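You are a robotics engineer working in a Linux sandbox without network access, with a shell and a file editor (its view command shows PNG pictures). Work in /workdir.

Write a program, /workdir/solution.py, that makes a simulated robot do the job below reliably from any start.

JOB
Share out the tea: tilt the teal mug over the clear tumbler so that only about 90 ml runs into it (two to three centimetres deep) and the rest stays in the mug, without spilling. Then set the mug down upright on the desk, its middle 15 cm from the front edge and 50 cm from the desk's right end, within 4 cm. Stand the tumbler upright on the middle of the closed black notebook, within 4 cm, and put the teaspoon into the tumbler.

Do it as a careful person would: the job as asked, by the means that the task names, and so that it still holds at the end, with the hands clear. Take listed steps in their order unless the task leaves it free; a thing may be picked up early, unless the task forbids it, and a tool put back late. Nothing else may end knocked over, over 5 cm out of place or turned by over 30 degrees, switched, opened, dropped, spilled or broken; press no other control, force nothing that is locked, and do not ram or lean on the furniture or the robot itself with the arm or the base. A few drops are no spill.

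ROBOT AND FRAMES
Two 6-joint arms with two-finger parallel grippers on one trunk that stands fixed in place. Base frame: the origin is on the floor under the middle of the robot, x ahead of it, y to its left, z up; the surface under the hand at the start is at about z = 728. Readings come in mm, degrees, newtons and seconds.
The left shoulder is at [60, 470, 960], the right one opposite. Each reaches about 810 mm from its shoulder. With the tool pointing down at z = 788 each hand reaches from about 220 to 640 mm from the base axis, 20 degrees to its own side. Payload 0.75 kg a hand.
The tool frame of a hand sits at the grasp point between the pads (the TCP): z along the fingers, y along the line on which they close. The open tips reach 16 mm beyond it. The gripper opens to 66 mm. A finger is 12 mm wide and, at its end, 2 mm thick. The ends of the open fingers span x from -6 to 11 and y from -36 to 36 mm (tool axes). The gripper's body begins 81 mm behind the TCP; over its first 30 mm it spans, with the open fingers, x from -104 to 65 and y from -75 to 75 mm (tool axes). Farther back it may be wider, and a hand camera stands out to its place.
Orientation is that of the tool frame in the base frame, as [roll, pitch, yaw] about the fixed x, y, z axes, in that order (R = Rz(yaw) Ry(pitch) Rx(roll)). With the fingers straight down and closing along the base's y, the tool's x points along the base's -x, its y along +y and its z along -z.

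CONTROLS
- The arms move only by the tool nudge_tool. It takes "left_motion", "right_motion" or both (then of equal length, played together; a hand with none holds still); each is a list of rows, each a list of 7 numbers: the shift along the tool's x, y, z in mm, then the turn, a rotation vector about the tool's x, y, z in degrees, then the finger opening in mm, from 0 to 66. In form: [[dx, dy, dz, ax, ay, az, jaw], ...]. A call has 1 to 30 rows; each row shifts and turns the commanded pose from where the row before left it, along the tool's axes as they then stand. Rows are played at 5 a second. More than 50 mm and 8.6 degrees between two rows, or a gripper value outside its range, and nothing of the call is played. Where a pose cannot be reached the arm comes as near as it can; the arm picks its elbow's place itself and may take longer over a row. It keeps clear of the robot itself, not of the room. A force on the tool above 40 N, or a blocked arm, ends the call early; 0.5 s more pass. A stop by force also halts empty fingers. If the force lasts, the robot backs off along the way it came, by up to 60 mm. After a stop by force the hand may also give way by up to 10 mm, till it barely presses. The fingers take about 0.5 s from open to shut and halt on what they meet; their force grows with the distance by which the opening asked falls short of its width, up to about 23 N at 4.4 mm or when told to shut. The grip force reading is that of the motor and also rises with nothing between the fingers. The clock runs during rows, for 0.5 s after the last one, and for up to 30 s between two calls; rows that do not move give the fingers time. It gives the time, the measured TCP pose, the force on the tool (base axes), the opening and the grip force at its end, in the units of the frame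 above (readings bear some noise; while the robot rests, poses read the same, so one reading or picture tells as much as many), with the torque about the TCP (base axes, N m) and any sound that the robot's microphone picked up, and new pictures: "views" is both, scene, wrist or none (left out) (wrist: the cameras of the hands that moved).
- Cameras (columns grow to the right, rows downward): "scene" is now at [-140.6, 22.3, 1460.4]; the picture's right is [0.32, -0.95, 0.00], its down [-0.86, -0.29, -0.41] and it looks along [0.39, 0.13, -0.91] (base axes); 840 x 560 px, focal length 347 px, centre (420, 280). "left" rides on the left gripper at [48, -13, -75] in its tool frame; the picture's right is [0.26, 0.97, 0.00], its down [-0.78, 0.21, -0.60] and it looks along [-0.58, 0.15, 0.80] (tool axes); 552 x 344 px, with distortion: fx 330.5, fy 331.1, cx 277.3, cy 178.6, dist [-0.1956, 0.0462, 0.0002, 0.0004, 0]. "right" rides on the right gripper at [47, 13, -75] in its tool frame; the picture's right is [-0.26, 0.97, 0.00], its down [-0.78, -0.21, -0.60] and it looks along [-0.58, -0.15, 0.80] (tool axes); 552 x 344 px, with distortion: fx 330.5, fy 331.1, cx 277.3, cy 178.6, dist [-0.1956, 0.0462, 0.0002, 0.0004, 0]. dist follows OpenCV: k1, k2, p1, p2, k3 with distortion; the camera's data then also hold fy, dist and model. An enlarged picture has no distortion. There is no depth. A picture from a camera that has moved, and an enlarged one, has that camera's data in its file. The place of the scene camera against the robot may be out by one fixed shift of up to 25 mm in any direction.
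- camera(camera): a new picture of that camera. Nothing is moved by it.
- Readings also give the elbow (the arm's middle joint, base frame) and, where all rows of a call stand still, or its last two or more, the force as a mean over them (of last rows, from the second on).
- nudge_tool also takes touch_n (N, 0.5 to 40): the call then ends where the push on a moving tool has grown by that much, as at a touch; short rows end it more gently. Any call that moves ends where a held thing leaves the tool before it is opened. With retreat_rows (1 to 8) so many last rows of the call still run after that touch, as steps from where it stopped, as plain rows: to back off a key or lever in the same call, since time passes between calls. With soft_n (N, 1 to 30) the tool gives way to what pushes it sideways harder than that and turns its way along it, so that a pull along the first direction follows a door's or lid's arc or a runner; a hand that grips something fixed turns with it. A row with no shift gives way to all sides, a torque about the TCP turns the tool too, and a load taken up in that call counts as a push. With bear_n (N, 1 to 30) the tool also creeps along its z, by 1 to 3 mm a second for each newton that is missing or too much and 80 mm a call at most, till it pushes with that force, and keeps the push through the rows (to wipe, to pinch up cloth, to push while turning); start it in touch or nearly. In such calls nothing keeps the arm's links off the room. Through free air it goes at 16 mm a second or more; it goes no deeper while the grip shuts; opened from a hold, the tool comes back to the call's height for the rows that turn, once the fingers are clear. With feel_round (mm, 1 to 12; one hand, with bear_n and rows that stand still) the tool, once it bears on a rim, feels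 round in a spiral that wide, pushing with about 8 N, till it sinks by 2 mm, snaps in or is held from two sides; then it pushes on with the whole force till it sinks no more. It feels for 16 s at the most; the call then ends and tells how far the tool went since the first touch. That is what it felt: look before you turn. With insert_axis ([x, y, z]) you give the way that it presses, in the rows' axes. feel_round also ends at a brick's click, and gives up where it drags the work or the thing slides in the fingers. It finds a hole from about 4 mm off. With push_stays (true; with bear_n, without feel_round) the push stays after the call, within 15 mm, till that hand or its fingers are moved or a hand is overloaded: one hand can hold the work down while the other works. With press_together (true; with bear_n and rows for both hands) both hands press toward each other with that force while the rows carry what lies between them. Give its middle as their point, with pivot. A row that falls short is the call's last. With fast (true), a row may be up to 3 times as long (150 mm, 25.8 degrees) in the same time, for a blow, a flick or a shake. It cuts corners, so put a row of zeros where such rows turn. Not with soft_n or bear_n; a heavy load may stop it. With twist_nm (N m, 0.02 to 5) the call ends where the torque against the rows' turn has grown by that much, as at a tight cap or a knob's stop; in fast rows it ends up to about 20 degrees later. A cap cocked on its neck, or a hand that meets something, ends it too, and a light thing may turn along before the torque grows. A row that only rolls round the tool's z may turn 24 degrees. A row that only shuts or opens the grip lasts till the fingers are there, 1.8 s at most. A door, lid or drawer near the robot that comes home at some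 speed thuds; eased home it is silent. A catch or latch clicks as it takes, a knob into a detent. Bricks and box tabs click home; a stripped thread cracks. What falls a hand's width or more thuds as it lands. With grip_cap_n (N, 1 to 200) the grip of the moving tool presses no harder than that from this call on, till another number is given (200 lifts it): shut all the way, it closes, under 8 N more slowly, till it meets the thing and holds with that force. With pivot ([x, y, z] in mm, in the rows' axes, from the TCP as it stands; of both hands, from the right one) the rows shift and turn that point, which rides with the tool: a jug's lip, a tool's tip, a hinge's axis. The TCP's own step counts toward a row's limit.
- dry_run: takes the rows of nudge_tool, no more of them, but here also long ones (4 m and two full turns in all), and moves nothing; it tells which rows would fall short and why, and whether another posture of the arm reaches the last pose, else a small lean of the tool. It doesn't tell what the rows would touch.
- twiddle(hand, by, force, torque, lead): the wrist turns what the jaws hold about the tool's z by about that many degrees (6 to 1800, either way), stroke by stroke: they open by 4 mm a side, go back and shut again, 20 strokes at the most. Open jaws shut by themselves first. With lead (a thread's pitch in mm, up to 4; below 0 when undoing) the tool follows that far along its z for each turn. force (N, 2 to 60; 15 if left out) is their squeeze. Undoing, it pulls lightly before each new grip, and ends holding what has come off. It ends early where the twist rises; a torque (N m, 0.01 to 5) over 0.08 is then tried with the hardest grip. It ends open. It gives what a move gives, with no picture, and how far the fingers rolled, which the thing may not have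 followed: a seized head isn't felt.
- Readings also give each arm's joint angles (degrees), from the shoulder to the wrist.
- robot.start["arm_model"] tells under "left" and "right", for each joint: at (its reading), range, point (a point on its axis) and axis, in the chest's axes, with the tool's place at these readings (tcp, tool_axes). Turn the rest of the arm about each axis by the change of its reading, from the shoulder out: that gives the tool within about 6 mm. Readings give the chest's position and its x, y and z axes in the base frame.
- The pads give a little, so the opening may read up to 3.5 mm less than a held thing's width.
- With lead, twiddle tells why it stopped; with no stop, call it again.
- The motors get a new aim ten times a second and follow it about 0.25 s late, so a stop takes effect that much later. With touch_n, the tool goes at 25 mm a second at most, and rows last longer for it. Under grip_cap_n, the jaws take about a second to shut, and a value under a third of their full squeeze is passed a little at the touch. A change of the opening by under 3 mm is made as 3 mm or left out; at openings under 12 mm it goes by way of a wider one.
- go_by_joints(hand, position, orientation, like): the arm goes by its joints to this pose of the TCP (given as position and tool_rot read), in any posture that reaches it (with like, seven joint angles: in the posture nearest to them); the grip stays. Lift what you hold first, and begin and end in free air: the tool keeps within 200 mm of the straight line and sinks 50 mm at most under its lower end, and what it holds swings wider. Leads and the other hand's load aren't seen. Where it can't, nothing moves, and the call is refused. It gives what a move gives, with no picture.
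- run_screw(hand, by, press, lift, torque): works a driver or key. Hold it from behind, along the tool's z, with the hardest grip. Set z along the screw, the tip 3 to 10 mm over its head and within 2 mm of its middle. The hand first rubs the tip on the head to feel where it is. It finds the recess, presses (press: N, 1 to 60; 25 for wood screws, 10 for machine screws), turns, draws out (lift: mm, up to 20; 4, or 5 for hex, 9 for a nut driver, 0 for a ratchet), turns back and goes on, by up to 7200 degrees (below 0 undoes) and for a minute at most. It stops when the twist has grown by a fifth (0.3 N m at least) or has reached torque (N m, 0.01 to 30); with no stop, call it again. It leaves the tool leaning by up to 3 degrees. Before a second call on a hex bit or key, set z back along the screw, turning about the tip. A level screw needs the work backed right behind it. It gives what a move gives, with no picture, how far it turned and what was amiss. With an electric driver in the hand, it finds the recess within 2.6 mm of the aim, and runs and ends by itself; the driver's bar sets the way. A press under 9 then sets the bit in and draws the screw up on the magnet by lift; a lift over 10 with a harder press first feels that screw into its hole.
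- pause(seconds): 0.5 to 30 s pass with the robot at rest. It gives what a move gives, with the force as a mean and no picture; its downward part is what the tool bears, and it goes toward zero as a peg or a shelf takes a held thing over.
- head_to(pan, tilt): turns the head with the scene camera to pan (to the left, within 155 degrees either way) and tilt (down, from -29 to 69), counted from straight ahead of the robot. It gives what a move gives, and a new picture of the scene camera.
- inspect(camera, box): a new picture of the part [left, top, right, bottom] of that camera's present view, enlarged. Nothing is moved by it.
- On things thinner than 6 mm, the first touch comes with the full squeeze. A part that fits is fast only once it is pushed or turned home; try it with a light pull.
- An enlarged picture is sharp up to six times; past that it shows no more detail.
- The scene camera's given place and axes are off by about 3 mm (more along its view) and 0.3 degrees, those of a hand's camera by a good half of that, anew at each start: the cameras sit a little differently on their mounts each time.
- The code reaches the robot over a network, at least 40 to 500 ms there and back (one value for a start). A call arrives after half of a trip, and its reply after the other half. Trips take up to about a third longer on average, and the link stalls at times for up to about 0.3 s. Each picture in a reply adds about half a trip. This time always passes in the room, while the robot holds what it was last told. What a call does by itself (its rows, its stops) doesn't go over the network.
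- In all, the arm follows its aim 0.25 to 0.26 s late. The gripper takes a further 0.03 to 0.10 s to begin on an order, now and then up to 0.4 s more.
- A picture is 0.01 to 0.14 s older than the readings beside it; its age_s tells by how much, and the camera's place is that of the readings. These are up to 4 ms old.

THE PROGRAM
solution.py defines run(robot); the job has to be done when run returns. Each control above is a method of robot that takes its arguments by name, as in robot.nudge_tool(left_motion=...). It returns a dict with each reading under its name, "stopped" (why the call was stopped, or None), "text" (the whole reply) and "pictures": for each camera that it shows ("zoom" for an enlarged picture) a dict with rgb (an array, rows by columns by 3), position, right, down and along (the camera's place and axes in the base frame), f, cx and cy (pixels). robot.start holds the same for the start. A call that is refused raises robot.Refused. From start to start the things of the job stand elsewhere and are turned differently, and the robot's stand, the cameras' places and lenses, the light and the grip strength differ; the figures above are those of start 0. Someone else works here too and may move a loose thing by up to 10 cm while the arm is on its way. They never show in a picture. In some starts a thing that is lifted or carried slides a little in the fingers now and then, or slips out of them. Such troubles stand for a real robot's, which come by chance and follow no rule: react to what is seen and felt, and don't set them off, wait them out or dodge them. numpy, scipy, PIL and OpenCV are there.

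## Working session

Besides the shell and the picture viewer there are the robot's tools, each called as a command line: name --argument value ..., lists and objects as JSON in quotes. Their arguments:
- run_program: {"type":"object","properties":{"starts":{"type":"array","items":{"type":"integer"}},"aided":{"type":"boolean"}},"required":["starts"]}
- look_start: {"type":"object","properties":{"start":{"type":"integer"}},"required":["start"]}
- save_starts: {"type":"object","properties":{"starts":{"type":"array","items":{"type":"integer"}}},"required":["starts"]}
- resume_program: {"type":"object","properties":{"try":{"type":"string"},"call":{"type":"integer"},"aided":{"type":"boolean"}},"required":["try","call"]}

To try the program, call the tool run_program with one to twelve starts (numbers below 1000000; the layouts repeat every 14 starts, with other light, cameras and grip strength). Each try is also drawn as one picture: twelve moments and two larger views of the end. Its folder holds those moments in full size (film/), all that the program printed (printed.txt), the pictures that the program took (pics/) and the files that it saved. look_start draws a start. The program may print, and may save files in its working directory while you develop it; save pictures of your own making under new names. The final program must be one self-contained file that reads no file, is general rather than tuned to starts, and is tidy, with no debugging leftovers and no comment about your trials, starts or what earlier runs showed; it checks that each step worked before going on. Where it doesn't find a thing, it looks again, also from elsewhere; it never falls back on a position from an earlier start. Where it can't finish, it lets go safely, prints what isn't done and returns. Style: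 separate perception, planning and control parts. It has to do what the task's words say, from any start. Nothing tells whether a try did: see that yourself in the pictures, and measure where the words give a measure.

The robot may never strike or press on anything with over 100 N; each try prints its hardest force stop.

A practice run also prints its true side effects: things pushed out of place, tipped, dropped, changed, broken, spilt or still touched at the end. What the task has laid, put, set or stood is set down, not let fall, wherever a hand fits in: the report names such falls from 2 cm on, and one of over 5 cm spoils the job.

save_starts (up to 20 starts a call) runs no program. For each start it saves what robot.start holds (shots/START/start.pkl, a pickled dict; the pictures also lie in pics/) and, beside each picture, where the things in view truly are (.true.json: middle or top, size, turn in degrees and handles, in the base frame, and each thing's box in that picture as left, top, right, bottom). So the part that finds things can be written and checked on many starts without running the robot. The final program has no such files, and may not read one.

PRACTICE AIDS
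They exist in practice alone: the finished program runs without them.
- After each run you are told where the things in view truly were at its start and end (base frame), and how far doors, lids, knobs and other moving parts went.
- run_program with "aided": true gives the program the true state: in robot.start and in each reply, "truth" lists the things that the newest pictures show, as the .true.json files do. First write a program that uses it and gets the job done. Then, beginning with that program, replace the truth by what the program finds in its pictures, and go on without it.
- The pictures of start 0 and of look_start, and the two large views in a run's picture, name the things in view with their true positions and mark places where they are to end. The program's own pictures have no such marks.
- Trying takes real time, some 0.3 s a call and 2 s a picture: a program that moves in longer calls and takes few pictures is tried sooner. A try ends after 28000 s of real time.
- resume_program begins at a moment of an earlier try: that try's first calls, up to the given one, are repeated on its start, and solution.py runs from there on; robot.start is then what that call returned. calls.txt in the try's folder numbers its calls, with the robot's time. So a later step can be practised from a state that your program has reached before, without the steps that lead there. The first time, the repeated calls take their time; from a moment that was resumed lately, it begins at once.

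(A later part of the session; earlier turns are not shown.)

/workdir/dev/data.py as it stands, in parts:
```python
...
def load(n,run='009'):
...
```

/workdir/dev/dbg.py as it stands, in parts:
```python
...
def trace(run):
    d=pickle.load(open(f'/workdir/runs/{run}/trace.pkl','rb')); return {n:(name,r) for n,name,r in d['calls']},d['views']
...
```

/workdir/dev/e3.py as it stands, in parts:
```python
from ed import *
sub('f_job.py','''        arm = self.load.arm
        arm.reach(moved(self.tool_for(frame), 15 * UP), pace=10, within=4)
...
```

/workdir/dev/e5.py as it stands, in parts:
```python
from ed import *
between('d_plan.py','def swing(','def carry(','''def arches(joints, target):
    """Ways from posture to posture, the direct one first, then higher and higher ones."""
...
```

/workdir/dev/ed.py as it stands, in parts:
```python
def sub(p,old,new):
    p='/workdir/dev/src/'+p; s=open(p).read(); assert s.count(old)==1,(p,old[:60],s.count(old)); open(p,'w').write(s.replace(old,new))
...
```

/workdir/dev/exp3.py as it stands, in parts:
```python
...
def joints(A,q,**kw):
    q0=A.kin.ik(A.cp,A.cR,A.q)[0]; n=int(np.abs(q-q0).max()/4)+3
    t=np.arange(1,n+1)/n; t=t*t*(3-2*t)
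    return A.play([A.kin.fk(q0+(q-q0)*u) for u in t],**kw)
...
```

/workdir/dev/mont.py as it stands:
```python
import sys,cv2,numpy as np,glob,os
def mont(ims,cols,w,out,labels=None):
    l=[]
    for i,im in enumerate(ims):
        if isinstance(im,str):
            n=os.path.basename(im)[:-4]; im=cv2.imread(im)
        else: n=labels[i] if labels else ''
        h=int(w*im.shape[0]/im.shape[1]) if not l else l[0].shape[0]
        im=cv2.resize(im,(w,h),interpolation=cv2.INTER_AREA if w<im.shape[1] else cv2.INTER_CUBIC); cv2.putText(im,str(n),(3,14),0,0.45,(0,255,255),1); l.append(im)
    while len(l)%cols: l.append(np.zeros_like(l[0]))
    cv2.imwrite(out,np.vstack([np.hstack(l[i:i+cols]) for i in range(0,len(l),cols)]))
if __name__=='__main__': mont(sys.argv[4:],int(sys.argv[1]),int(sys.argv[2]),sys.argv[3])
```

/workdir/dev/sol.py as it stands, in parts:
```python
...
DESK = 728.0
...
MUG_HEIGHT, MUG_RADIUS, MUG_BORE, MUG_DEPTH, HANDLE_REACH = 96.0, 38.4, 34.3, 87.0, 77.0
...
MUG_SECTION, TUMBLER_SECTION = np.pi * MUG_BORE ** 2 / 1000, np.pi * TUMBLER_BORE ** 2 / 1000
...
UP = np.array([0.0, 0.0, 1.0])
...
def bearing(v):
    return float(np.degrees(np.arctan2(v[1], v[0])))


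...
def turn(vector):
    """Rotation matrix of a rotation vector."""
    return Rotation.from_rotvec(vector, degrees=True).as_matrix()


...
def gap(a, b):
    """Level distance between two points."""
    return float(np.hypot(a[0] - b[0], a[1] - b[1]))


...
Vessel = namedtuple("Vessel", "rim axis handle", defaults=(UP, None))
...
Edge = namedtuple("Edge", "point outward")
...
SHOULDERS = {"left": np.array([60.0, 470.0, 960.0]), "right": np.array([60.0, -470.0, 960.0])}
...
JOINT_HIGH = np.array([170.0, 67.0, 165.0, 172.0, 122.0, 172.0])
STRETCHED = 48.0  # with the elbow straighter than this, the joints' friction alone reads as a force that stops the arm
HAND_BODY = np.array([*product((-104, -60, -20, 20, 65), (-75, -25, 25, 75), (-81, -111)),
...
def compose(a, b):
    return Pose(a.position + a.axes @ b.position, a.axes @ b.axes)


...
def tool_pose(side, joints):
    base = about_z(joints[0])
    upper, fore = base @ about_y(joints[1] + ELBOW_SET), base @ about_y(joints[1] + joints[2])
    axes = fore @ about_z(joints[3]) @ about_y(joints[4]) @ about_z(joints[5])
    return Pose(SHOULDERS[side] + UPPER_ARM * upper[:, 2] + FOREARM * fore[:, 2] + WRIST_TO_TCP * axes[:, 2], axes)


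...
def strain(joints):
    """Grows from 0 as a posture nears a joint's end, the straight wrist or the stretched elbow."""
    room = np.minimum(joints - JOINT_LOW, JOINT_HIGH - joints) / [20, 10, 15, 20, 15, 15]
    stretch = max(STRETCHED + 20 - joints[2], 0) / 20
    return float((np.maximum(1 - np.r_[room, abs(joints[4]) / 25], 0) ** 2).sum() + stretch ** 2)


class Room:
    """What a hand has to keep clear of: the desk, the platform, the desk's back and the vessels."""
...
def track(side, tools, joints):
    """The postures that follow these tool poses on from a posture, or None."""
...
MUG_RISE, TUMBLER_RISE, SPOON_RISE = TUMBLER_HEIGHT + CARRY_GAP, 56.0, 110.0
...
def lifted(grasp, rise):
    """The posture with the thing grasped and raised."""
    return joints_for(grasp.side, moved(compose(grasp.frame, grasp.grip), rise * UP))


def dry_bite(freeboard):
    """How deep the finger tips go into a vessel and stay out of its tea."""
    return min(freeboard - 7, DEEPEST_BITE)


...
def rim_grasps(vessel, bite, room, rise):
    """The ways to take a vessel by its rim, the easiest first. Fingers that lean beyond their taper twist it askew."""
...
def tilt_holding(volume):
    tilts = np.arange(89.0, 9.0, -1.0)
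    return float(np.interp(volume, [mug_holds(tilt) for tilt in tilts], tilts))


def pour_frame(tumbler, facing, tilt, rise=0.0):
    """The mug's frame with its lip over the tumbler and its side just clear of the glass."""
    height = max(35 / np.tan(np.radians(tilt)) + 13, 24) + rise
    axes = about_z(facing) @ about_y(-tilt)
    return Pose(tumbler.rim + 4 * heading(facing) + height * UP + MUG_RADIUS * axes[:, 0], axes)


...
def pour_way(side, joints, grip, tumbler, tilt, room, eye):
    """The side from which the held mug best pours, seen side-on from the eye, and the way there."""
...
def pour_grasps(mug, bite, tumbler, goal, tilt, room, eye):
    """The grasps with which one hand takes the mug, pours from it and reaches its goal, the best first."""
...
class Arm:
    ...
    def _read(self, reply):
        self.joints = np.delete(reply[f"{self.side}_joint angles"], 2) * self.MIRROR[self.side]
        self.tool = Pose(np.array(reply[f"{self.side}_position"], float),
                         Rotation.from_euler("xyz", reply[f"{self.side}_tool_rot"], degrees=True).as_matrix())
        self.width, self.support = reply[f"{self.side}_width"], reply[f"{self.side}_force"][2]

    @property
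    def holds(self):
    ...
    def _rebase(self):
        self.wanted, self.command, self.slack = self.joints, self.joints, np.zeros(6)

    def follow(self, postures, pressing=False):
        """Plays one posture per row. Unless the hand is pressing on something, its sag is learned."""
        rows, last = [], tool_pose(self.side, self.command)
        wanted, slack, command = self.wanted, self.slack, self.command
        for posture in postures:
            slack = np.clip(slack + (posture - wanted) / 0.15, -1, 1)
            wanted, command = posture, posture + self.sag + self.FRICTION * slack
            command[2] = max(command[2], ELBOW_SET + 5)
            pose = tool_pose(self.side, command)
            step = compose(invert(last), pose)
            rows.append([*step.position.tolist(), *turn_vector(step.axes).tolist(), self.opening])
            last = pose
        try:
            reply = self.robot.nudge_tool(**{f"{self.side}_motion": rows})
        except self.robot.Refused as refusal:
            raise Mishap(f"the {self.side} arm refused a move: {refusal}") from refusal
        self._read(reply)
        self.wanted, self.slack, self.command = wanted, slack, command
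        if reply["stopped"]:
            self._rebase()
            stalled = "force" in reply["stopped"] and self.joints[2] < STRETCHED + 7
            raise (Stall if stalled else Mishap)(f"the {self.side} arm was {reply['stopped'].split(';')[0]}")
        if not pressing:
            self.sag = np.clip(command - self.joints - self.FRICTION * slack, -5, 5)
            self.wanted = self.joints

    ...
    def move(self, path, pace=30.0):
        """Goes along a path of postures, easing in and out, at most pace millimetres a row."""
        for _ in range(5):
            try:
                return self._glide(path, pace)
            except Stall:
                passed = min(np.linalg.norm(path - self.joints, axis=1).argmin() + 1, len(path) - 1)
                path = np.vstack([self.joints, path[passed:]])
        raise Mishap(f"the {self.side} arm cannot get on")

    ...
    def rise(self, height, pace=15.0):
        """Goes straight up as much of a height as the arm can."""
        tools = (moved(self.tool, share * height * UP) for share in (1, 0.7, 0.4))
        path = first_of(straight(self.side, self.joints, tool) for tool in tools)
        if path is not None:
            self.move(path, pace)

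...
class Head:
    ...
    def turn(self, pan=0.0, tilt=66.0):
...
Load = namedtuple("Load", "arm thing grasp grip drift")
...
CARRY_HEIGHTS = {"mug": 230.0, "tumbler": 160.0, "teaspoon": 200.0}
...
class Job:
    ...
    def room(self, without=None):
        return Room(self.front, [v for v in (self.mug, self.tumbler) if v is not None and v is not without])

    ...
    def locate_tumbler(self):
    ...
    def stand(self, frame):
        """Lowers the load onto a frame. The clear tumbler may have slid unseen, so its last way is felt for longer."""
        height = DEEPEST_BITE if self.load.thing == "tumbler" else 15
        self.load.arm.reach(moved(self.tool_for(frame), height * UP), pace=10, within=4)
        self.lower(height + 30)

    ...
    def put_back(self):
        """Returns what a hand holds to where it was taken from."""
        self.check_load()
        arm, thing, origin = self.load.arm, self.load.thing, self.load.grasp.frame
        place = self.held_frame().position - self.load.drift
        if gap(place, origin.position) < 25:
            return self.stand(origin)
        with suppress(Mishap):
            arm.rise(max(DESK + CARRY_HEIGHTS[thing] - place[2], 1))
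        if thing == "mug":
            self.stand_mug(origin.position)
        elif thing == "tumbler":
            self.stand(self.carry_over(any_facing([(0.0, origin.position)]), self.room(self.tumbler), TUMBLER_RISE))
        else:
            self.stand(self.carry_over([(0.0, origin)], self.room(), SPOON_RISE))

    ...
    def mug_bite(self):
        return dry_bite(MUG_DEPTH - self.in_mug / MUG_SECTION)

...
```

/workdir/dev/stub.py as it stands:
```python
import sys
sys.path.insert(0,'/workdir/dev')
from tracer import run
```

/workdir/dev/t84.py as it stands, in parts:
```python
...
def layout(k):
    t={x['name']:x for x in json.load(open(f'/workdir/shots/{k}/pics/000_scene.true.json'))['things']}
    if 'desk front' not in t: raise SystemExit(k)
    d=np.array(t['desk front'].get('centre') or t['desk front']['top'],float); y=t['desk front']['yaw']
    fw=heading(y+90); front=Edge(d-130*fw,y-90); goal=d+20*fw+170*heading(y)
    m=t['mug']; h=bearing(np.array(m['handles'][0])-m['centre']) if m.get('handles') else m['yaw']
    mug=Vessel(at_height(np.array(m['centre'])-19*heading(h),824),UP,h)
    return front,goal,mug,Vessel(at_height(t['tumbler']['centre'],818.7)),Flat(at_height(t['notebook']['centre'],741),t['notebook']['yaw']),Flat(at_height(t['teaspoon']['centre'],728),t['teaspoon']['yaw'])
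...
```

View /tmp/a.png

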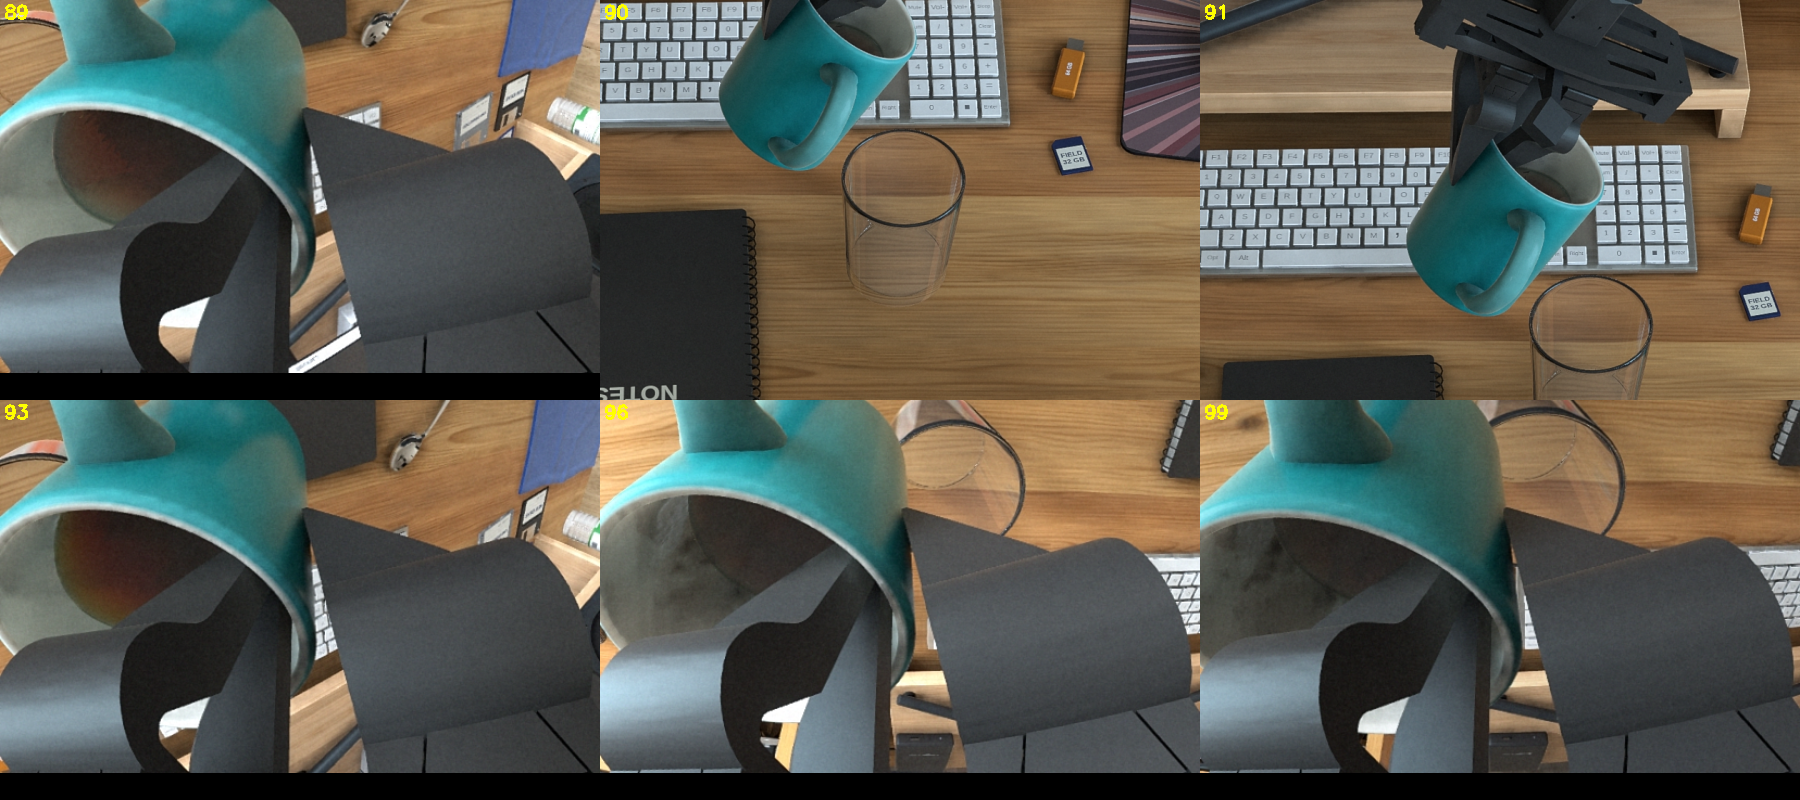

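```bash
cd /workdir/dev; cat > t93.py <<'E'
from t86 import *
for k in range(int(sys.argv[1]),14,2):
    front,goal,mug,tum,nb,sp=layout(k); room=Room(front,[tum]); out=[]
    for vol in (150,190):
        tilt=min(tilt_holding(vol)-20,45); bite=dry_bite(MUG_DEPTH-vol/MUG_SECTION)
        G=pour_grasps(mug,bite,tum,goal,tilt,room,eye)
        for g in G[:2]:
            c,f,way=pour_way(g.side,lifted(g,MUG_RISE),g.grip,tum,tilt,room,eye)
            P=track(g.side,[compose(pour_frame(tum,f,s),g.grip) for s in np.linspace(tilt+8,88,8)],way[-1])
            out.append(f"c{c:.1f} f{f} way {way[:,2].min():.0f} pour {P[1,2]:.0f}..{P[-1,2]:.0f}")
    print(k,round(gap(tum.rim,SHOULDERS['right'])),' | '.join(out),flush=True)
E
python t93.py 0 > /tmp/o0 & python t93.py 1 > /tmp/o1; wait; cat /tmp/o0 /tmp/o1
cat > t94.py <<'E'
from dbg import *
import os
rows=[]
for f in sorted(glob.glob('/workdir/runs/0[2-4]*/trace.pkl')):
    try: d=pickle.load(open(f,'rb'))
    except Exception: continue
    for n,nm,r in d['calls']:
        if nm!='nudge_tool': continue
        for s in ('left','right'):
            q=np.delete(r[s+'_joint angles'],2); F=np.array(r[s+'_force'])
            rows.append((f.split('/')[3],s,q[2],np.linalg.norm(F),bool(r.get('stopped')) and s in r['stopped']))
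pickle.dump(rows,open('/tmp/rows.pkl','wb'))
E=np.array([r[2] for r in rows]); F=np.array([r[3] for r in rows])
for lo in range(30,100,5):
    m=(E>=lo)&(E<lo+5)
    if m.any(): print(lo,m.sum(),np.percentile(F[m],[50,90,99,100]))
print([(r[0],r[1],round(r[2])) for r in rows if r[4]])
E
python t94.py
```

```text
0 402 c0.7 f90 way 91 pour 110..128 | c0.7 f90 way 90 pour 110..128 | c0.7 f90 way 88 pour 105..129 | c0.7 f90 way 87 pour 105..129
2 496 c0.6 f100 way 72 pour 83..104 | c0.6 f100 way 72 pour 83..104 | c0.6 f100 way 63 pour 76..105 | c0.6 f100 way 63 pour 76..105
4 405 c0.7 f90 way 89 pour 109..128 | c0.7 f90 way 88 pour 109..128 | c0.7 f90 way 86 pour 104..129 | c0.7 f90 way 86 pour 104..129
6 509 c0.6 f100 way 66 pour 78..99 | c0.6 f100 way 66 pour 78..99 | c0.7 f110 way 66 pour 79..102 | c0.7 f110 way 68 pour 79..102
8 410 c0.7 f90 way 74 pour 107..125 | c0.7 f90 way 74 pour 107..125 | c0.7 f90 way 71 pour 102..126 | c0.7 f90 way 72 pour 102..126
10 475 c0.6 f90 way 80 pour 91..113 | c0.6 f90 way 80 pour 91..113 | c0.6 f100 way 70 pour 82..107 | c0.6 f100 way 70 pour 82..107
12 580 c1.0 f110 way 58 pour 70..90 | c1.0 f110 way 58 pour 70..90 | c1.5 f120 way 51 pour 63..83 | c1.5 f120 way 51 pour 63..83
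1 473 c0.6 f90 way 78 pour 88..106 | c0.6 f90 way 78 pour 88..106 | c0.5 f90 way 71 pour 82..106 | c0.5 f90 way 71 pour 82..106
3 579 c1.0 f100 way 58 pour 70..91 | c1.0 f100 way 55 pour 70..91 | c1.4 f110 way 51 pour 64..85 | c1.4 f110 way 51 pour 64..85
5 468 c0.6 f90 way 81 pour 92..113 | c0.6 f90 way 79 pour 92..113 | c0.6 f90 way 74 pour 86..114 | c0.6 f90 way 74 pour 86..114
7 519 c0.6 f90 way 65 pour 77..102 | c0.6 f90 way 65 pour 77..102 | c0.7 f100 way 64 pour 77..105 | c0.7 f100 way 64 pour 77..105
9 486 c0.6 f80 way 75 pour 86..106 | c0.6 f80 way 74 pour 86..106 | c0.6 f90 way 76 pour 87..109 | c0.6 f90 way 76 pour 87..109
11 501 c0.6 f100 way 70 pour 81..103 | c0.6 f100 way 70 pour 81..103 | c0.7 f110 way 71 pour 82..106 | c0.7 f110 way 71 pour 82..106
13 483 c0.6 f100 way 76 pour 86..106 | c0.6 f100 way 62 pour 86..106 | c0.6 f100 way 67 pour 80..106 | c0.6 f100 way 66 pour 80..106
30 2 [33.2 33.5 33.6 33.6]
35 16 [20.1 33.6 35.6 35.9]
40 26 [12.7 31.8 36.9 38.4]
45 107 [10.4 30.4 36.5 38.7]
50 147 [15.8 28.7 31.9 33.9]
55 456 [ 8.  24.6 29.5 33.7]
60 192 [ 9.8 23.7 28.1 31.7]
65 489 [ 7.2 21.7 26.7 30.3]
70 479 [ 8.1 21.2 27.  28.8]
75 418 [ 7.8 20.4 25.9 27.8]
80 314 [ 8.9 19.5 24.7 30.8]
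85 473 [ 8.2 18.7 24.6 26.9]
90 465 [ 8.6 18.1 25.  26.2]
95 481 [ 8.1 16.7 22.4 23.4]
[('020_start4', 'left', 136), ('027_start113', 'left', 116), ('027_start113', 'right', 106), ('027_start113', 'left', 105), ('027_start118', 'left', 135), ('039_start313', 'left', 140), ('039_start40014', 'left', 88), ('047_start3', 'right', 58), ('047_start3', 'right', 59), ('047_start3', 'right', 82), ('047_start3', 'right', 84), ('047_start3', 'right', 91), ('047_start3', 'right', 90), ('047_start3', 'right', 88), ('047_start3', 'right', 86), ('047_start3', 'right', 91), ('047_start3', 'right', 85), ('047_start3', 'right', 82), ('047_start3', 'right', 79), ('047_start3', 'right', 76), ('047_start3', 'right', 74), ('047_start3', 'right', 73), ('047_start3', 'right', 72), ('047_start3', 'right', 72)]
```

```bash
cd /workdir/dev; cat > e6.py <<'E'
from ed import *
sub('d_plan.py',"STRETCHED = 48.0  # with the elbow straighter than this, the joints' friction alone reads as a force that stops the arm",
 "STRETCHED = 68.0  # with the elbow straighter than this, the joints' friction may read as a force that stops the arm")
sub('d_plan.py',"max(STRETCHED + 20 - joints[2], 0) / 20","max(STRETCHED - joints[2], 0) / 20")
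sub('e_arm.py',"self.joints[2] < STRETCHED + 7","self.joints[2] < STRETCHED")
sub('e_arm.py',"""        self.width, self.support = reply[f"{self.side}_width"], reply[f"{self.side}_force"][2]
""","""        self.width, self.support = reply[f"{self.side}_width"], reply[f"{self.side}_force"][2]
        self.stopped = reply.get("stopped")
""")
sub('e_arm.py',"""        if reply["stopped"]:
            self._rebase()
            stalled = "force" in reply["stopped"] and self.joints[2] < STRETCHED
            raise (Stall if stalled else Mishap)(f"the {self.side} arm was {reply['stopped'].split(';')[0]}")
""","""        if self.stopped:
            self._rebase()
            stalled = "force" in self.stopped and self.joints[2] < STRETCHED
            raise (Stall if stalled else Mishap)(f"the {self.side} arm was {self.stopped.split(';')[0]}")
""")
sub('e_arm.py',"""                path = np.vstack([self.joints, path[passed:]])
""","""                path, pace = np.vstack([self.joints, path[passed:]]), 0.6 * pace
""")
sub('f_job.py','''        """Returns what a hand holds to where it was taken from."""''','''        """Returns what a hand holds to where it was taken from, or the mug beside that if the tumbler is in the way."""''')
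sub('f_job.py',"""        if gap(place, origin.position) < 25:
            return self.stand(origin)
        with suppress(Mishap):
            arm.rise(max(DESK + CARRY_HEIGHTS[thing] - place[2], 1))
        if thing == "mug":
""","""        if gap(place, origin.position) < 25 and not arm.stopped:
            return self.stand(origin)
        arm.rise(max(DESK + CARRY_HEIGHTS[thing] - place[2], 1))
        if thing == "mug":
            with suppress(Mishap):
                self.locate_tumbler()
""")
E
python e6.py; python build.py; grep -n STRETCHED sol.py; awk 'length>120' sol.py; cp stub.py ../solution.py; cat /workdir/runs/047_start3/calls.txt | sed -n 86,96p
```

```text
1886 lines
726:STRETCHED = 68.0  # with the elbow straighter than this, the joints' friction may read as a force that stops the arm
802:    stretch = max(STRETCHED - joints[2], 0) / 20
1290:            stalled = "force" in self.stopped and self.joints[2] < STRETCHED
86 191.9 s nudge_tool
87 192.1 s camera
88 197.2 s nudge_tool
89 197.5 s camera
90 199.0 s inspect
91 199.5 s inspect
92 201.9 s nudge_tool
93 202.2 s camera
94 205.3 s nudge_tool
95 209.4 s nudge_tool
96 209.7 s camera
```

run_program --starts '[3,3]'

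```text
start 3: the program ran to its end; ended at 398 s after 214 calls; force stops 0; side effects: none; picture: runs/048_start3/film.png
truly, at the start (base frame, mm): mug middle [407.0, -176.0, 775.0], turned 176.0 degrees; tumbler middle [445.0, -37.0, 774.0], turned 7.0 degrees; desk front top [385.0, -100.0, 728.0], turned -90.0 degrees; notebook middle [378.0, 135.0, 734.0], turned 93.0 degrees; teaspoon middle [452.0, 296.0, 735.0], turned -56.0 degrees
truly, at the end (base frame, mm): mug middle [404.0, -275.0, 775.0], turned -167.0 degrees; tumbler middle [370.0, 135.0, 787.0], turned 6.0 degrees; desk front top [385.0, -100.0, 728.0], turned -90.0 degrees; notebook middle [378.0, 135.0, 734.0], turned 93.0 degrees; teaspoon middle [363.0, 125.0, 808.0], turned 55.0 degrees; microfibre cloth middle [429.0, 694.0, 731.0], its own corners [[264.0, 864.0, 731.0], [262.0, 540.0, 732.0], [585.0, 532.0, 731.0], [587.0, 855.0, 733.0]], 100% lying open; condenser microphone middle [600.0, -530.0, 738.0], turned 87.0 degrees
truly, parts that move: right speaker power switch turns from -11 (shut) to 11 (open) degrees: -11 at the start, -11 to -11 on the way, -11 at the end; monitor power button slides from 0 (shut) to 2 (open) mm: -0 at the start, -0 to -0 on the way, -0 at the end; right mouse button slides from 0 (shut) to 1 (open) mm: -0 at the start, -0 to -0 on the way, -0 at the end; scroll wheel turns from 0 (shut) to 360 (open) degrees: 0 at the start, 0 to 0 on the way, 0 at the end; left mouse button slides from 0 (shut) to 1 (open) mm: -0 at the start, -0 to -0 on the way, -0 at the end; input two gain knob turns from 0 (shut) to 270 (open) degrees: 0 at the start, 0 to 0 on the way, 0 at the end; monitor mix knob turns from 0 (shut) to 270 (open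) degrees: 135 at the start, 135 to 135 on the way, 135 at the end; input one gain knob turns from 0 (shut) to 270 (open) degrees: 0 at the start, 0 to 0 on the way, 0 at the end
While sharing the tea: the rim has slid too far in the fingers.
The tumbler holds 84 ml.
The job is done.
```

```bash
cd /workdir/dev; cat > stage3.py <<'E'
"""dev: goes on from 047_start3 call 92 with the mug in the right hand"""
import sol,tracer,numpy as np
from sol import *
def run(robot):
    init=Job.__init__
    def start(s,r):
        init(s,r); s.head.turn()
        s.front=Edge(np.array([258.,-186,728]),-179.1); s.goal=np.array([409.4,-272.9,728.])
        s.mug=Vessel(np.array([434.5,-180.5,824.]),UP,168.); s.tumbler=Vessel(np.array([444.7,-39.2,818.7])); s.in_mug=149.5
        arm=s.arms['right']; arm.opening=0.0; arm.sag=np.array([0,-0.9,-0.5,0,0,0.])
        bite=s.mug_bite(); g=[g for _,g in rim_grasps(s.mug,bite,s.room(s.mug),MUG_RISE) if g.side=='right' and abs(bearing(g.frame.axes[:,0])-98)<1]
        g=min(g,key=lambda g:np.linalg.norm(compose(g.frame,g.grip).axes-tool_pose('right',np.array([44.5,34.9,90.8,-10.2,44.9,43.3])).axes))
        s.load=Load(arm,'mug',g,g.grip,np.array([-6,2.5,6.2]))
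    Job.__init__=start
    clock=robot.start['clock']; robot.start['clock']=0
    tracer.run(robot)
E
sed 's/tracer/stage3/' stub.py > ../solution.py
```

```text
(no output)
```

resume_program --try "047_start3" --call 92

```text
start 3: the program ran to its end; ended at 583 s after 213 calls; force stops 1, the hardest at 40 N; side effects: none; picture: runs/049_start3/film.png
truly, at the start (base frame, mm): mug middle [407.0, -176.0, 775.0], turned 176.0 degrees; tumbler middle [445.0, -37.0, 774.0], turned 7.0 degrees; desk front top [385.0, -100.0, 728.0], turned -90.0 degrees; notebook middle [378.0, 135.0, 734.0], turned 93.0 degrees; teaspoon middle [452.0, 296.0, 735.0], turned -56.0 degrees
truly, at the end (base frame, mm): mug middle [403.0, -271.0, 775.0], turned 176.0 degrees; tumbler middle [382.0, 133.0, 787.0], turned 20.0 degrees; desk front top [385.0, -100.0, 728.0], turned -90.0 degrees; notebook middle [378.0, 135.0, 734.0], turned 93.0 degrees; teaspoon middle [373.0, 124.0, 808.0], turned 45.0 degrees; microfibre cloth middle [429.0, 694.0, 731.0], its own corners [[264.0, 864.0, 731.0], [262.0, 540.0, 732.0], [585.0, 532.0, 731.0], [587.0, 855.0, 733.0]], 100% lying open; condenser microphone middle [600.0, -530.0, 738.0], turned 87.0 degrees
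truly, parts that move: right speaker power switch turns from -11 (shut) to 11 (open) degrees: -11 at the start, -11 to -11 on the way, -11 at the end; monitor power button slides from 0 (shut) to 2 (open) mm: -0 at the start, -0 to -0 on the way, -0 at the end; right mouse button slides from 0 (shut) to 1 (open) mm: -0 at the start, -0 to -0 on the way, -0 at the end; left mouse button slides from 0 (shut) to 1 (open) mm: -0 at the start, -0 to -0 on the way, -0 at the end; input two gain knob turns from 0 (shut) to 270 (open) degrees: 0 at the start, 0 to 0 on the way, 0 at the end; monitor mix knob turns from 0 (shut) to 270 (open) degrees: 135 at the start, 135 to 135 on the way, 135 at the end; input one gain knob turns from 0 (shut) to 270 (open) degrees: 0 at the start, 0 to 0 on the way, 0 at the end; enter key slides from 0 (shut) to 2 (open) mm: -0 at the start, -0 to -0 on the way, -0 at the end
The tumbler holds 87 ml.
The job is done.
```

```bash
cd /workdir/runs/049_start3; grep -v " n=2 " log.txt | cut -c1-170 | sed -n '1,62p'; uptime
```

```text
  [1] camera_shift: [ 8.2 10.3 13.6] q=0.81 pic=1
  [1] camera_shift: [ 8.2 10.3 13.6] q=0.81 pic=1
recover [1] 
put_back [1] 
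  [2] find_gripped_mug: rim[436.3  -9.5 915.5] tilt 34.5@-78 hNone q=0.86 pic=2
  grip [ 39.2  -5.7 -20.2] [ -1.1  -7.2 -56.8] drift [-6.   2.5  6.2]
  [3] r n=6 at [432.8  32.9 965.6] err [-1.7 -1.7 -4. ] w=5.1 f=-13.7 t=207
  [4] find_tumbler: rim[444.7 -39.3 818.7] tilt 0.0@-167 hNone q=0.90 pic=4
stand_mug [4] 
  [5] r n=15 at [ 445.2 -138.7  930.5] err [2.4 3.8 6. ] w=4.9 f=-4.4 t=212
  [6] find_gripped_mug: rim[ 445.3 -176.6  950.1] tilt 2.3@-140 hNone q=0.87 pic=6
  grip [ 37.1  -5.1 -20.5] [ -1.   -5.7 -57. ] drift [-6.   2.5  6.2]
  [7] r n=9 at [ 437.5 -140.4  861.8] err [0.9 1.9 7.1] w=4.9 f=2.0 t=216
  [8] find_gripped_mug: rim[ 438.7 -177.7  881.8] tilt 0.6@-153 hNone q=0.89 pic=8
  grip [ 36.8  -5.3 -20.2] [ -1.  -6. -57.] drift [-6.   2.5  6.2]
  [9] find_held_mug: rim[ 444.1 -182.7  878.2] tilt 0.8@127 hNone q=0.88 pic=9
  sighted grip [ 38.3  -5.7 -20.2] [ -0.1  -6.2 -57. ] drift [-5.5  3.8  4.2]
stand [9] 
  [10] r n=7 at [ 436.7 -138.7  823.9] err [-0.8  1.   0.9] w=4.8 f=2.2 t=221
  [22] r n=3 at [ 437.2 -138.1  807.8] err [0.7 0.9 0.9] w=39.8 f=-5.8 t=235
  [23] r n=10 at [ 435.7 -139.3  893. ] err [-1.5 -1.2  0.2] w=39.8 f=-9.1 t=238
  [24] r n=4 at [ 435.6 -139.5  918.5] err [-0.1 -0.2  0.5] w=39.8 f=-8.8 t=240
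  [25] r n=18 at [ 289.2 -424.5 1050. ] err [-3.4 -3.9  0.9] w=39.8 f=3.2 t=244
share_tea [25] 
  [27] find_mug: rim[ 442.6 -181.4  824. ] tilt 0.0@0 h174 q=0.96 pic=27
  [28] find_tumbler: rim[445.  -39.3 818.7] tilt 0.0@156 hNone q=0.84 pic=28
  [29] tea_in_mug: 149.2 q=1.00 pic=29
take_vessel [29] 
  choose mug 27 right face 104 lean -12
  [30] r n=19 at [ 436.2 -134.3  884.1] err [-5.5  9.8 -1.4] w=39.8 f=2.8 t=253
  [31] find_rim: rim[ 439.9 -173.7  822.7] tilt 0.6@118 h174 q=0.69 pic=31
  [32] r n=7 at [ 438.  -136.9  846.7] err [-1.  -0.5  0. ] w=39.8 f=5.5 t=256
  [33] find_rim: rim[ 438.  -175.3  825. ] tilt 0.7@-105 h174 q=0.69 pic=33
  [34] r n=6 at [ 437.5 -140.3  817.2] err [ 0.4 -2.3  0.2] w=39.8 f=5.9 t=258
  [35] find_rim: rim[ 437.3 -176.5  825.9] tilt 0.5@-115 h174 q=0.89 pic=35
  [36] r n=4 at [ 435.8 -136.8  802. ] err [-0.7  2.4 -0.4] w=39.8 f=6.1 t=260
  [37] r n=3 at [ 436.3 -136.9  801.1] err [-0.  -0.3 -0.9] w=5.3 f=6.9 t=262
  [38] r n=22 at [ 433.1 -137.7  912. ] err [-3.2 -0.8 -9.8] w=5.3 f=-13.6 t=267
  [39] find_gripped_mug: rim[ 436.7 -175.   937.4] tilt 0.4@-106 hNone q=0.91 pic=39
  grip [ 36.9  -5.6 -25.7] [ -0.8 -10.5 -56.3] drift [-5.3  4.9  1.9]
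pour [39] 
  [40] r n=15 at [438.1  37.8 955.5] err [ 1.7 -3.6  6.5] w=4.9 f=-3.2 t=273
  [41] find_gripped_mug: rim[440.1  -6.5 955.8] tilt 34.1@-84 hNone q=0.84 pic=41
  grip [ 36.1  -5.1 -25.1] [ -1.3  -8.9 -56.6] drift [-5.3  4.9  1.9]
  [42] find_tumbler: rim[444.7 -39.3 818.7] tilt 0.0@-170 hNone q=0.90 pic=42
  [43] find_held_mug: rim[447.4 -11.  948.5] tilt 32.6@-85 hNone q=0.78 pic=43
  sighted grip [ 38.8  -4.4 -25.2] [  0.3  -8.5 -56.7] drift [-6.3  2.3  7.2]
  [44] r n=7 at [429.1  38.7 913.3] err [ -0.3  -0.5 -12.3] w=4.9 f=-8.4 t=278
  [45] r n=4 at [429.   38.9 925.4] err [-0.4 -0.3 -0.2] w=4.9 f=-9.7 t=279
  [46] find_held_mug: rim[438.4  -7.3 908.4] tilt 45.0@-79 hNone q=0.81 pic=46
  sighted grip [ 38.6  -5.1 -25.1] [  0.1  -8.9 -56.6] drift [-6.3  1.   7.6]
  [47] r n=4 at [430.3  37.2 916.6] err [ 0.1 -0.5  5.7] w=4.9 f=-0.8 t=282
  [49] r n=3 at [429.8  37.4 911.8] err [-0.4 -0.3  0.9] w=4.9 f=-2.6 t=284
  [50] find_held_mug: rim[438.   -8.7 896.6] tilt 44.7@-80 hNone q=0.74 pic=50
  sighted grip [ 38.6  -4.9 -25.2] [  0.1  -8.8 -56.6] drift [-5.3  0.8  5.9]
  [51] find_tumbler: rim[444.3 -39.2 818.7] tilt 0.0@-132 hNone q=0.61 pic=51
  [52] find_gripped_mug: rim[432.7  -5.5 903.2] tilt 46.2@-80 hNone q=0.76 pic=52
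  [53] r n=23 at [429.1  41.4 912.2] err [-1.5  1.6  2.8] w=4.9 f=-3.3 t=294
  [54] r n=8 at [431.6  41.2 956.2] err [ 1.6 -1.8 -0. ] w=4.9 f=-6.9 t=296
  [55] find_gripped_mug: rim[433.8  -2.7 956. ] tilt 34.6@-81 hNone q=0.81 pic=55
  grip [ 36.1  -5.1 -24.7] [ -1.2  -8.8 -56.6] drift [-5.3  0.8  5.9]
  [56] tea_in_tumbler: 87.3 q=1.00 pic=56
 03:35:35 up 18:34,  0 users,  load average: 0.08, 0.06, 0.03
```

```bash
cd /workdir/dev; cat > ../solution.py <<'E'
import sys
sys.path.insert(0,'/workdir/dev')
import sol
sol.POUR_REACH=560.0
from tracer import run
E
```

```text
(no output)
```

run_program --starts '[17,12]'

```text
start 17: the program ran to its end; ended at 427 s after 203 calls; force stops 0; side effects: none; picture: runs/050_start17/film.png
truly, at the start (base frame, mm): mug middle [407.0, -176.0, 775.0], turned 176.0 degrees; tumbler middle [445.0, -37.0, 774.0], turned 7.0 degrees; desk front top [385.0, -100.0, 728.0], turned -90.0 degrees; notebook middle [378.0, 135.0, 734.0], turned 93.0 degrees; teaspoon middle [452.0, 296.0, 735.0], turned -56.0 degrees; space bar middle [579.0, 143.0, 736.0], slid to -0.0 (shut 0.0, open 2.0); altgr key middle [580.0, 74.0, 736.0], slid to -0.0 (shut 0.0, open 2.0); menu key middle [581.0, 50.0, 736.0], slid to -0.0 (shut 0.0, open 2.0); alt key middle [578.0, 213.0, 736.0], slid to -0.0 (shut 0.0, open 2.0); m key middle [598.0, 117.0, 738.0], slid to -0.0 (shut 0.0, open 2.0); n key middle [598.0, 135.0, 738.0], slid to -0.0 (shut 0.0, open 2.0); comma key middle [599.0, 100.0, 738.0], slid to -0.0 (shut 0.0, open 2.0); b key middle [597.0, 152.0, 738.0], slid to -0.0 (shut 0.0, open 2.0); right ctrl key middle [581.0, 27.0, 736.0], slid to -0.0 (shut 0.0, open 2.0); point key middle [599.0, 82.0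, 738.0], slid to -0.0 (shut 0.0, open 2.0); v key middle [597.0, 170.0, 738.0], slid to -0.0 (shut 0.0, open 2.0)
truly, at the end (base frame, mm): mug middle [421.0, -273.0, 775.0], turned 17.0 degrees; tumbler middle [394.0, 126.0, 787.0], turned 39.0 degrees; desk front top [385.0, -100.0, 728.0], turned -90.0 degrees; notebook middle [378.0, 135.0, 734.0], turned 93.0 degrees; teaspoon middle [389.0, 114.0, 809.0], turned 54.0 degrees; microfibre cloth middle [429.0, 694.0, 731.0], its own corners [[263.0, 864.0, 731.0], [261.0, 540.0, 732.0], [584.0, 532.0, 731.0], [586.0, 855.0, 733.0]], 100% lying open; condenser microphone middle [600.0, -530.0, 738.0], turned 87.0 degrees
truly, parts that move: space bar slides from 0 (shut) to 2 (open) mm: -0 at the start, -0 to -0 on the way, -0 at the end; altgr key slides from 0 (shut) to 2 (open) mm: -0 at the start, -0 to -0 on the way, -0 at the end; menu key slides from 0 (shut) to 2 (open) mm: -0 at the start, -0 to -0 on the way, -0 at the end; alt key slides from 0 (shut) to 2 (open) mm: -0 at the start, -0 to -0 on the way, -0 at the end; m key slides from 0 (shut) to 2 (open) mm: -0 at the start, -0 to -0 on the way, -0 at the end; n key slides from 0 (shut) to 2 (open) mm: -0 at the start, -0 to -0 on the way, -0 at the end; comma key slides from 0 (shut) to 2 (open) mm: -0 at the start, -0 to -0 on the way, -0 at the end; b key slides from 0 (shut) to 2 (open) mm: -0 at the start, -0 to -0 on the way, -0 at the end
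The tumbler holds 98 ml.
The job is done.

start 12: the program ran to its end; ended at 348 s after 200 calls; force stops 0; side effects: none; picture: runs/050_start12/film.png
truly, at the start (base frame, mm): mug middle [294.0, -145.0, 775.0], turned 61.0 degrees; tumbler middle [379.0, 14.0, 774.0], turned 138.0 degrees; desk front top [335.0, -50.0, 728.0], turned -90.0 degrees; notebook middle [323.0, 187.0, 734.0], turned 74.0 degrees; teaspoon middle [269.0, 402.0, 735.0], turned 129.0 degrees; memory card middle [496.0, -118.0, 729.0], turned -78.0 degrees; enter key middle [534.0, -59.0, 736.0], slid to -0.0 (shut 0.0, open 2.0); keypad point key middle [534.0, -42.0, 736.0], slid to -0.0 (shut 0.0, open 2.0); keypad equals key middle [553.0, -59.0, 738.0], slid to -0.0 (shut 0.0, open 2.0); keypad zero key middle [533.0, -15.0, 736.0], slid to -0.0 (shut 0.0, open 2.0); keypad three key middle [553.0, -41.0, 738.0], slid to -0.0 (shut 0.0, open 2.0); keypad two key middle [552.0, -24.0, 738.0], slid to -0.0 (shut 0.0, open 2.0); monitor power button middle [671.0, -165.0, 868.0], slid to -0.0 (shut 0.0, open 2.0); keypad plus key middle [571.0, -59.0, 739.0], slid to -0.0 (shut 0.0, open 2.0); right key middle [533.0, 16.0, 736.0], slid to -0.0 (shut 0.0, open 2.0); keypad one key middle [552.0, -6.0, 738.0], slid to -0.0 (shut 0.0, open 2.0)
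truly, at the end (base frame, mm): mug middle [357.0, -216.0, 775.0], turned 145.0 degrees; tumbler middle [328.0, 189.0, 787.0], turned 139.0 degrees; desk front top [335.0, -50.0, 728.0], turned -90.0 degrees; notebook middle [323.0, 187.0, 734.0], turned 74.0 degrees; teaspoon middle [315.0, 186.0, 808.0], turned 12.0 degrees; microfibre cloth middle [379.0, 744.0, 731.0], its own corners [[213.0, 914.0, 731.0], [211.0, 590.0, 732.0], [534.0, 582.0, 731.0], [536.0, 905.0, 733.0]], 100% lying open; condenser microphone middle [550.0, -480.0, 738.0], turned 87.0 degrees; headphone volume knob middle [668.0, -440.0, 849.0], turned to 0.0 degrees (shut 0.0, open 270.0); main volume knob middle [673.0, -411.0, 842.0], turned to 45.0 degrees (shut 0.0, open 270.0); headphone plug middle [678.0, -442.0, 822.0], turned -100.0 degrees; ctrl key middle [527.0, 308.0, 736.0], slid to -0.0 (shut 0.0, open 2.0)
truly, parts that move: enter key slides from 0 (shut) to 2 (open) mm: -0 at the start, -0 to -0 on the way, -0 at the end; keypad point key slides from 0 (shut) to 2 (open) mm: -0 at the start, -0 to -0 on the way, -0 at the end; keypad equals key slides from 0 (shut) to 2 (open) mm: -0 at the start, -0 to -0 on the way, -0 at the end; keypad zero key slides from 0 (shut) to 2 (open) mm: -0 at the start, -0 to -0 on the way, -0 at the end; keypad three key slides from 0 (shut) to 2 (open) mm: -0 at the start, -0 to -0 on the way, -0 at the end; keypad two key slides from 0 (shut) to 2 (open) mm: -0 at the start, -0 to -0 on the way, -0 at the end; monitor power button slides from 0 (shut) to 2 (open) mm: -0 at the start, -0 to -0 on the way, -0 at the end; keypad plus key slides from 0 (shut) to 2 (open) mm: -0 at the start, -0 to -0 on the way, -0 at the end
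The tumbler holds 85 ml.
The job is done.
```

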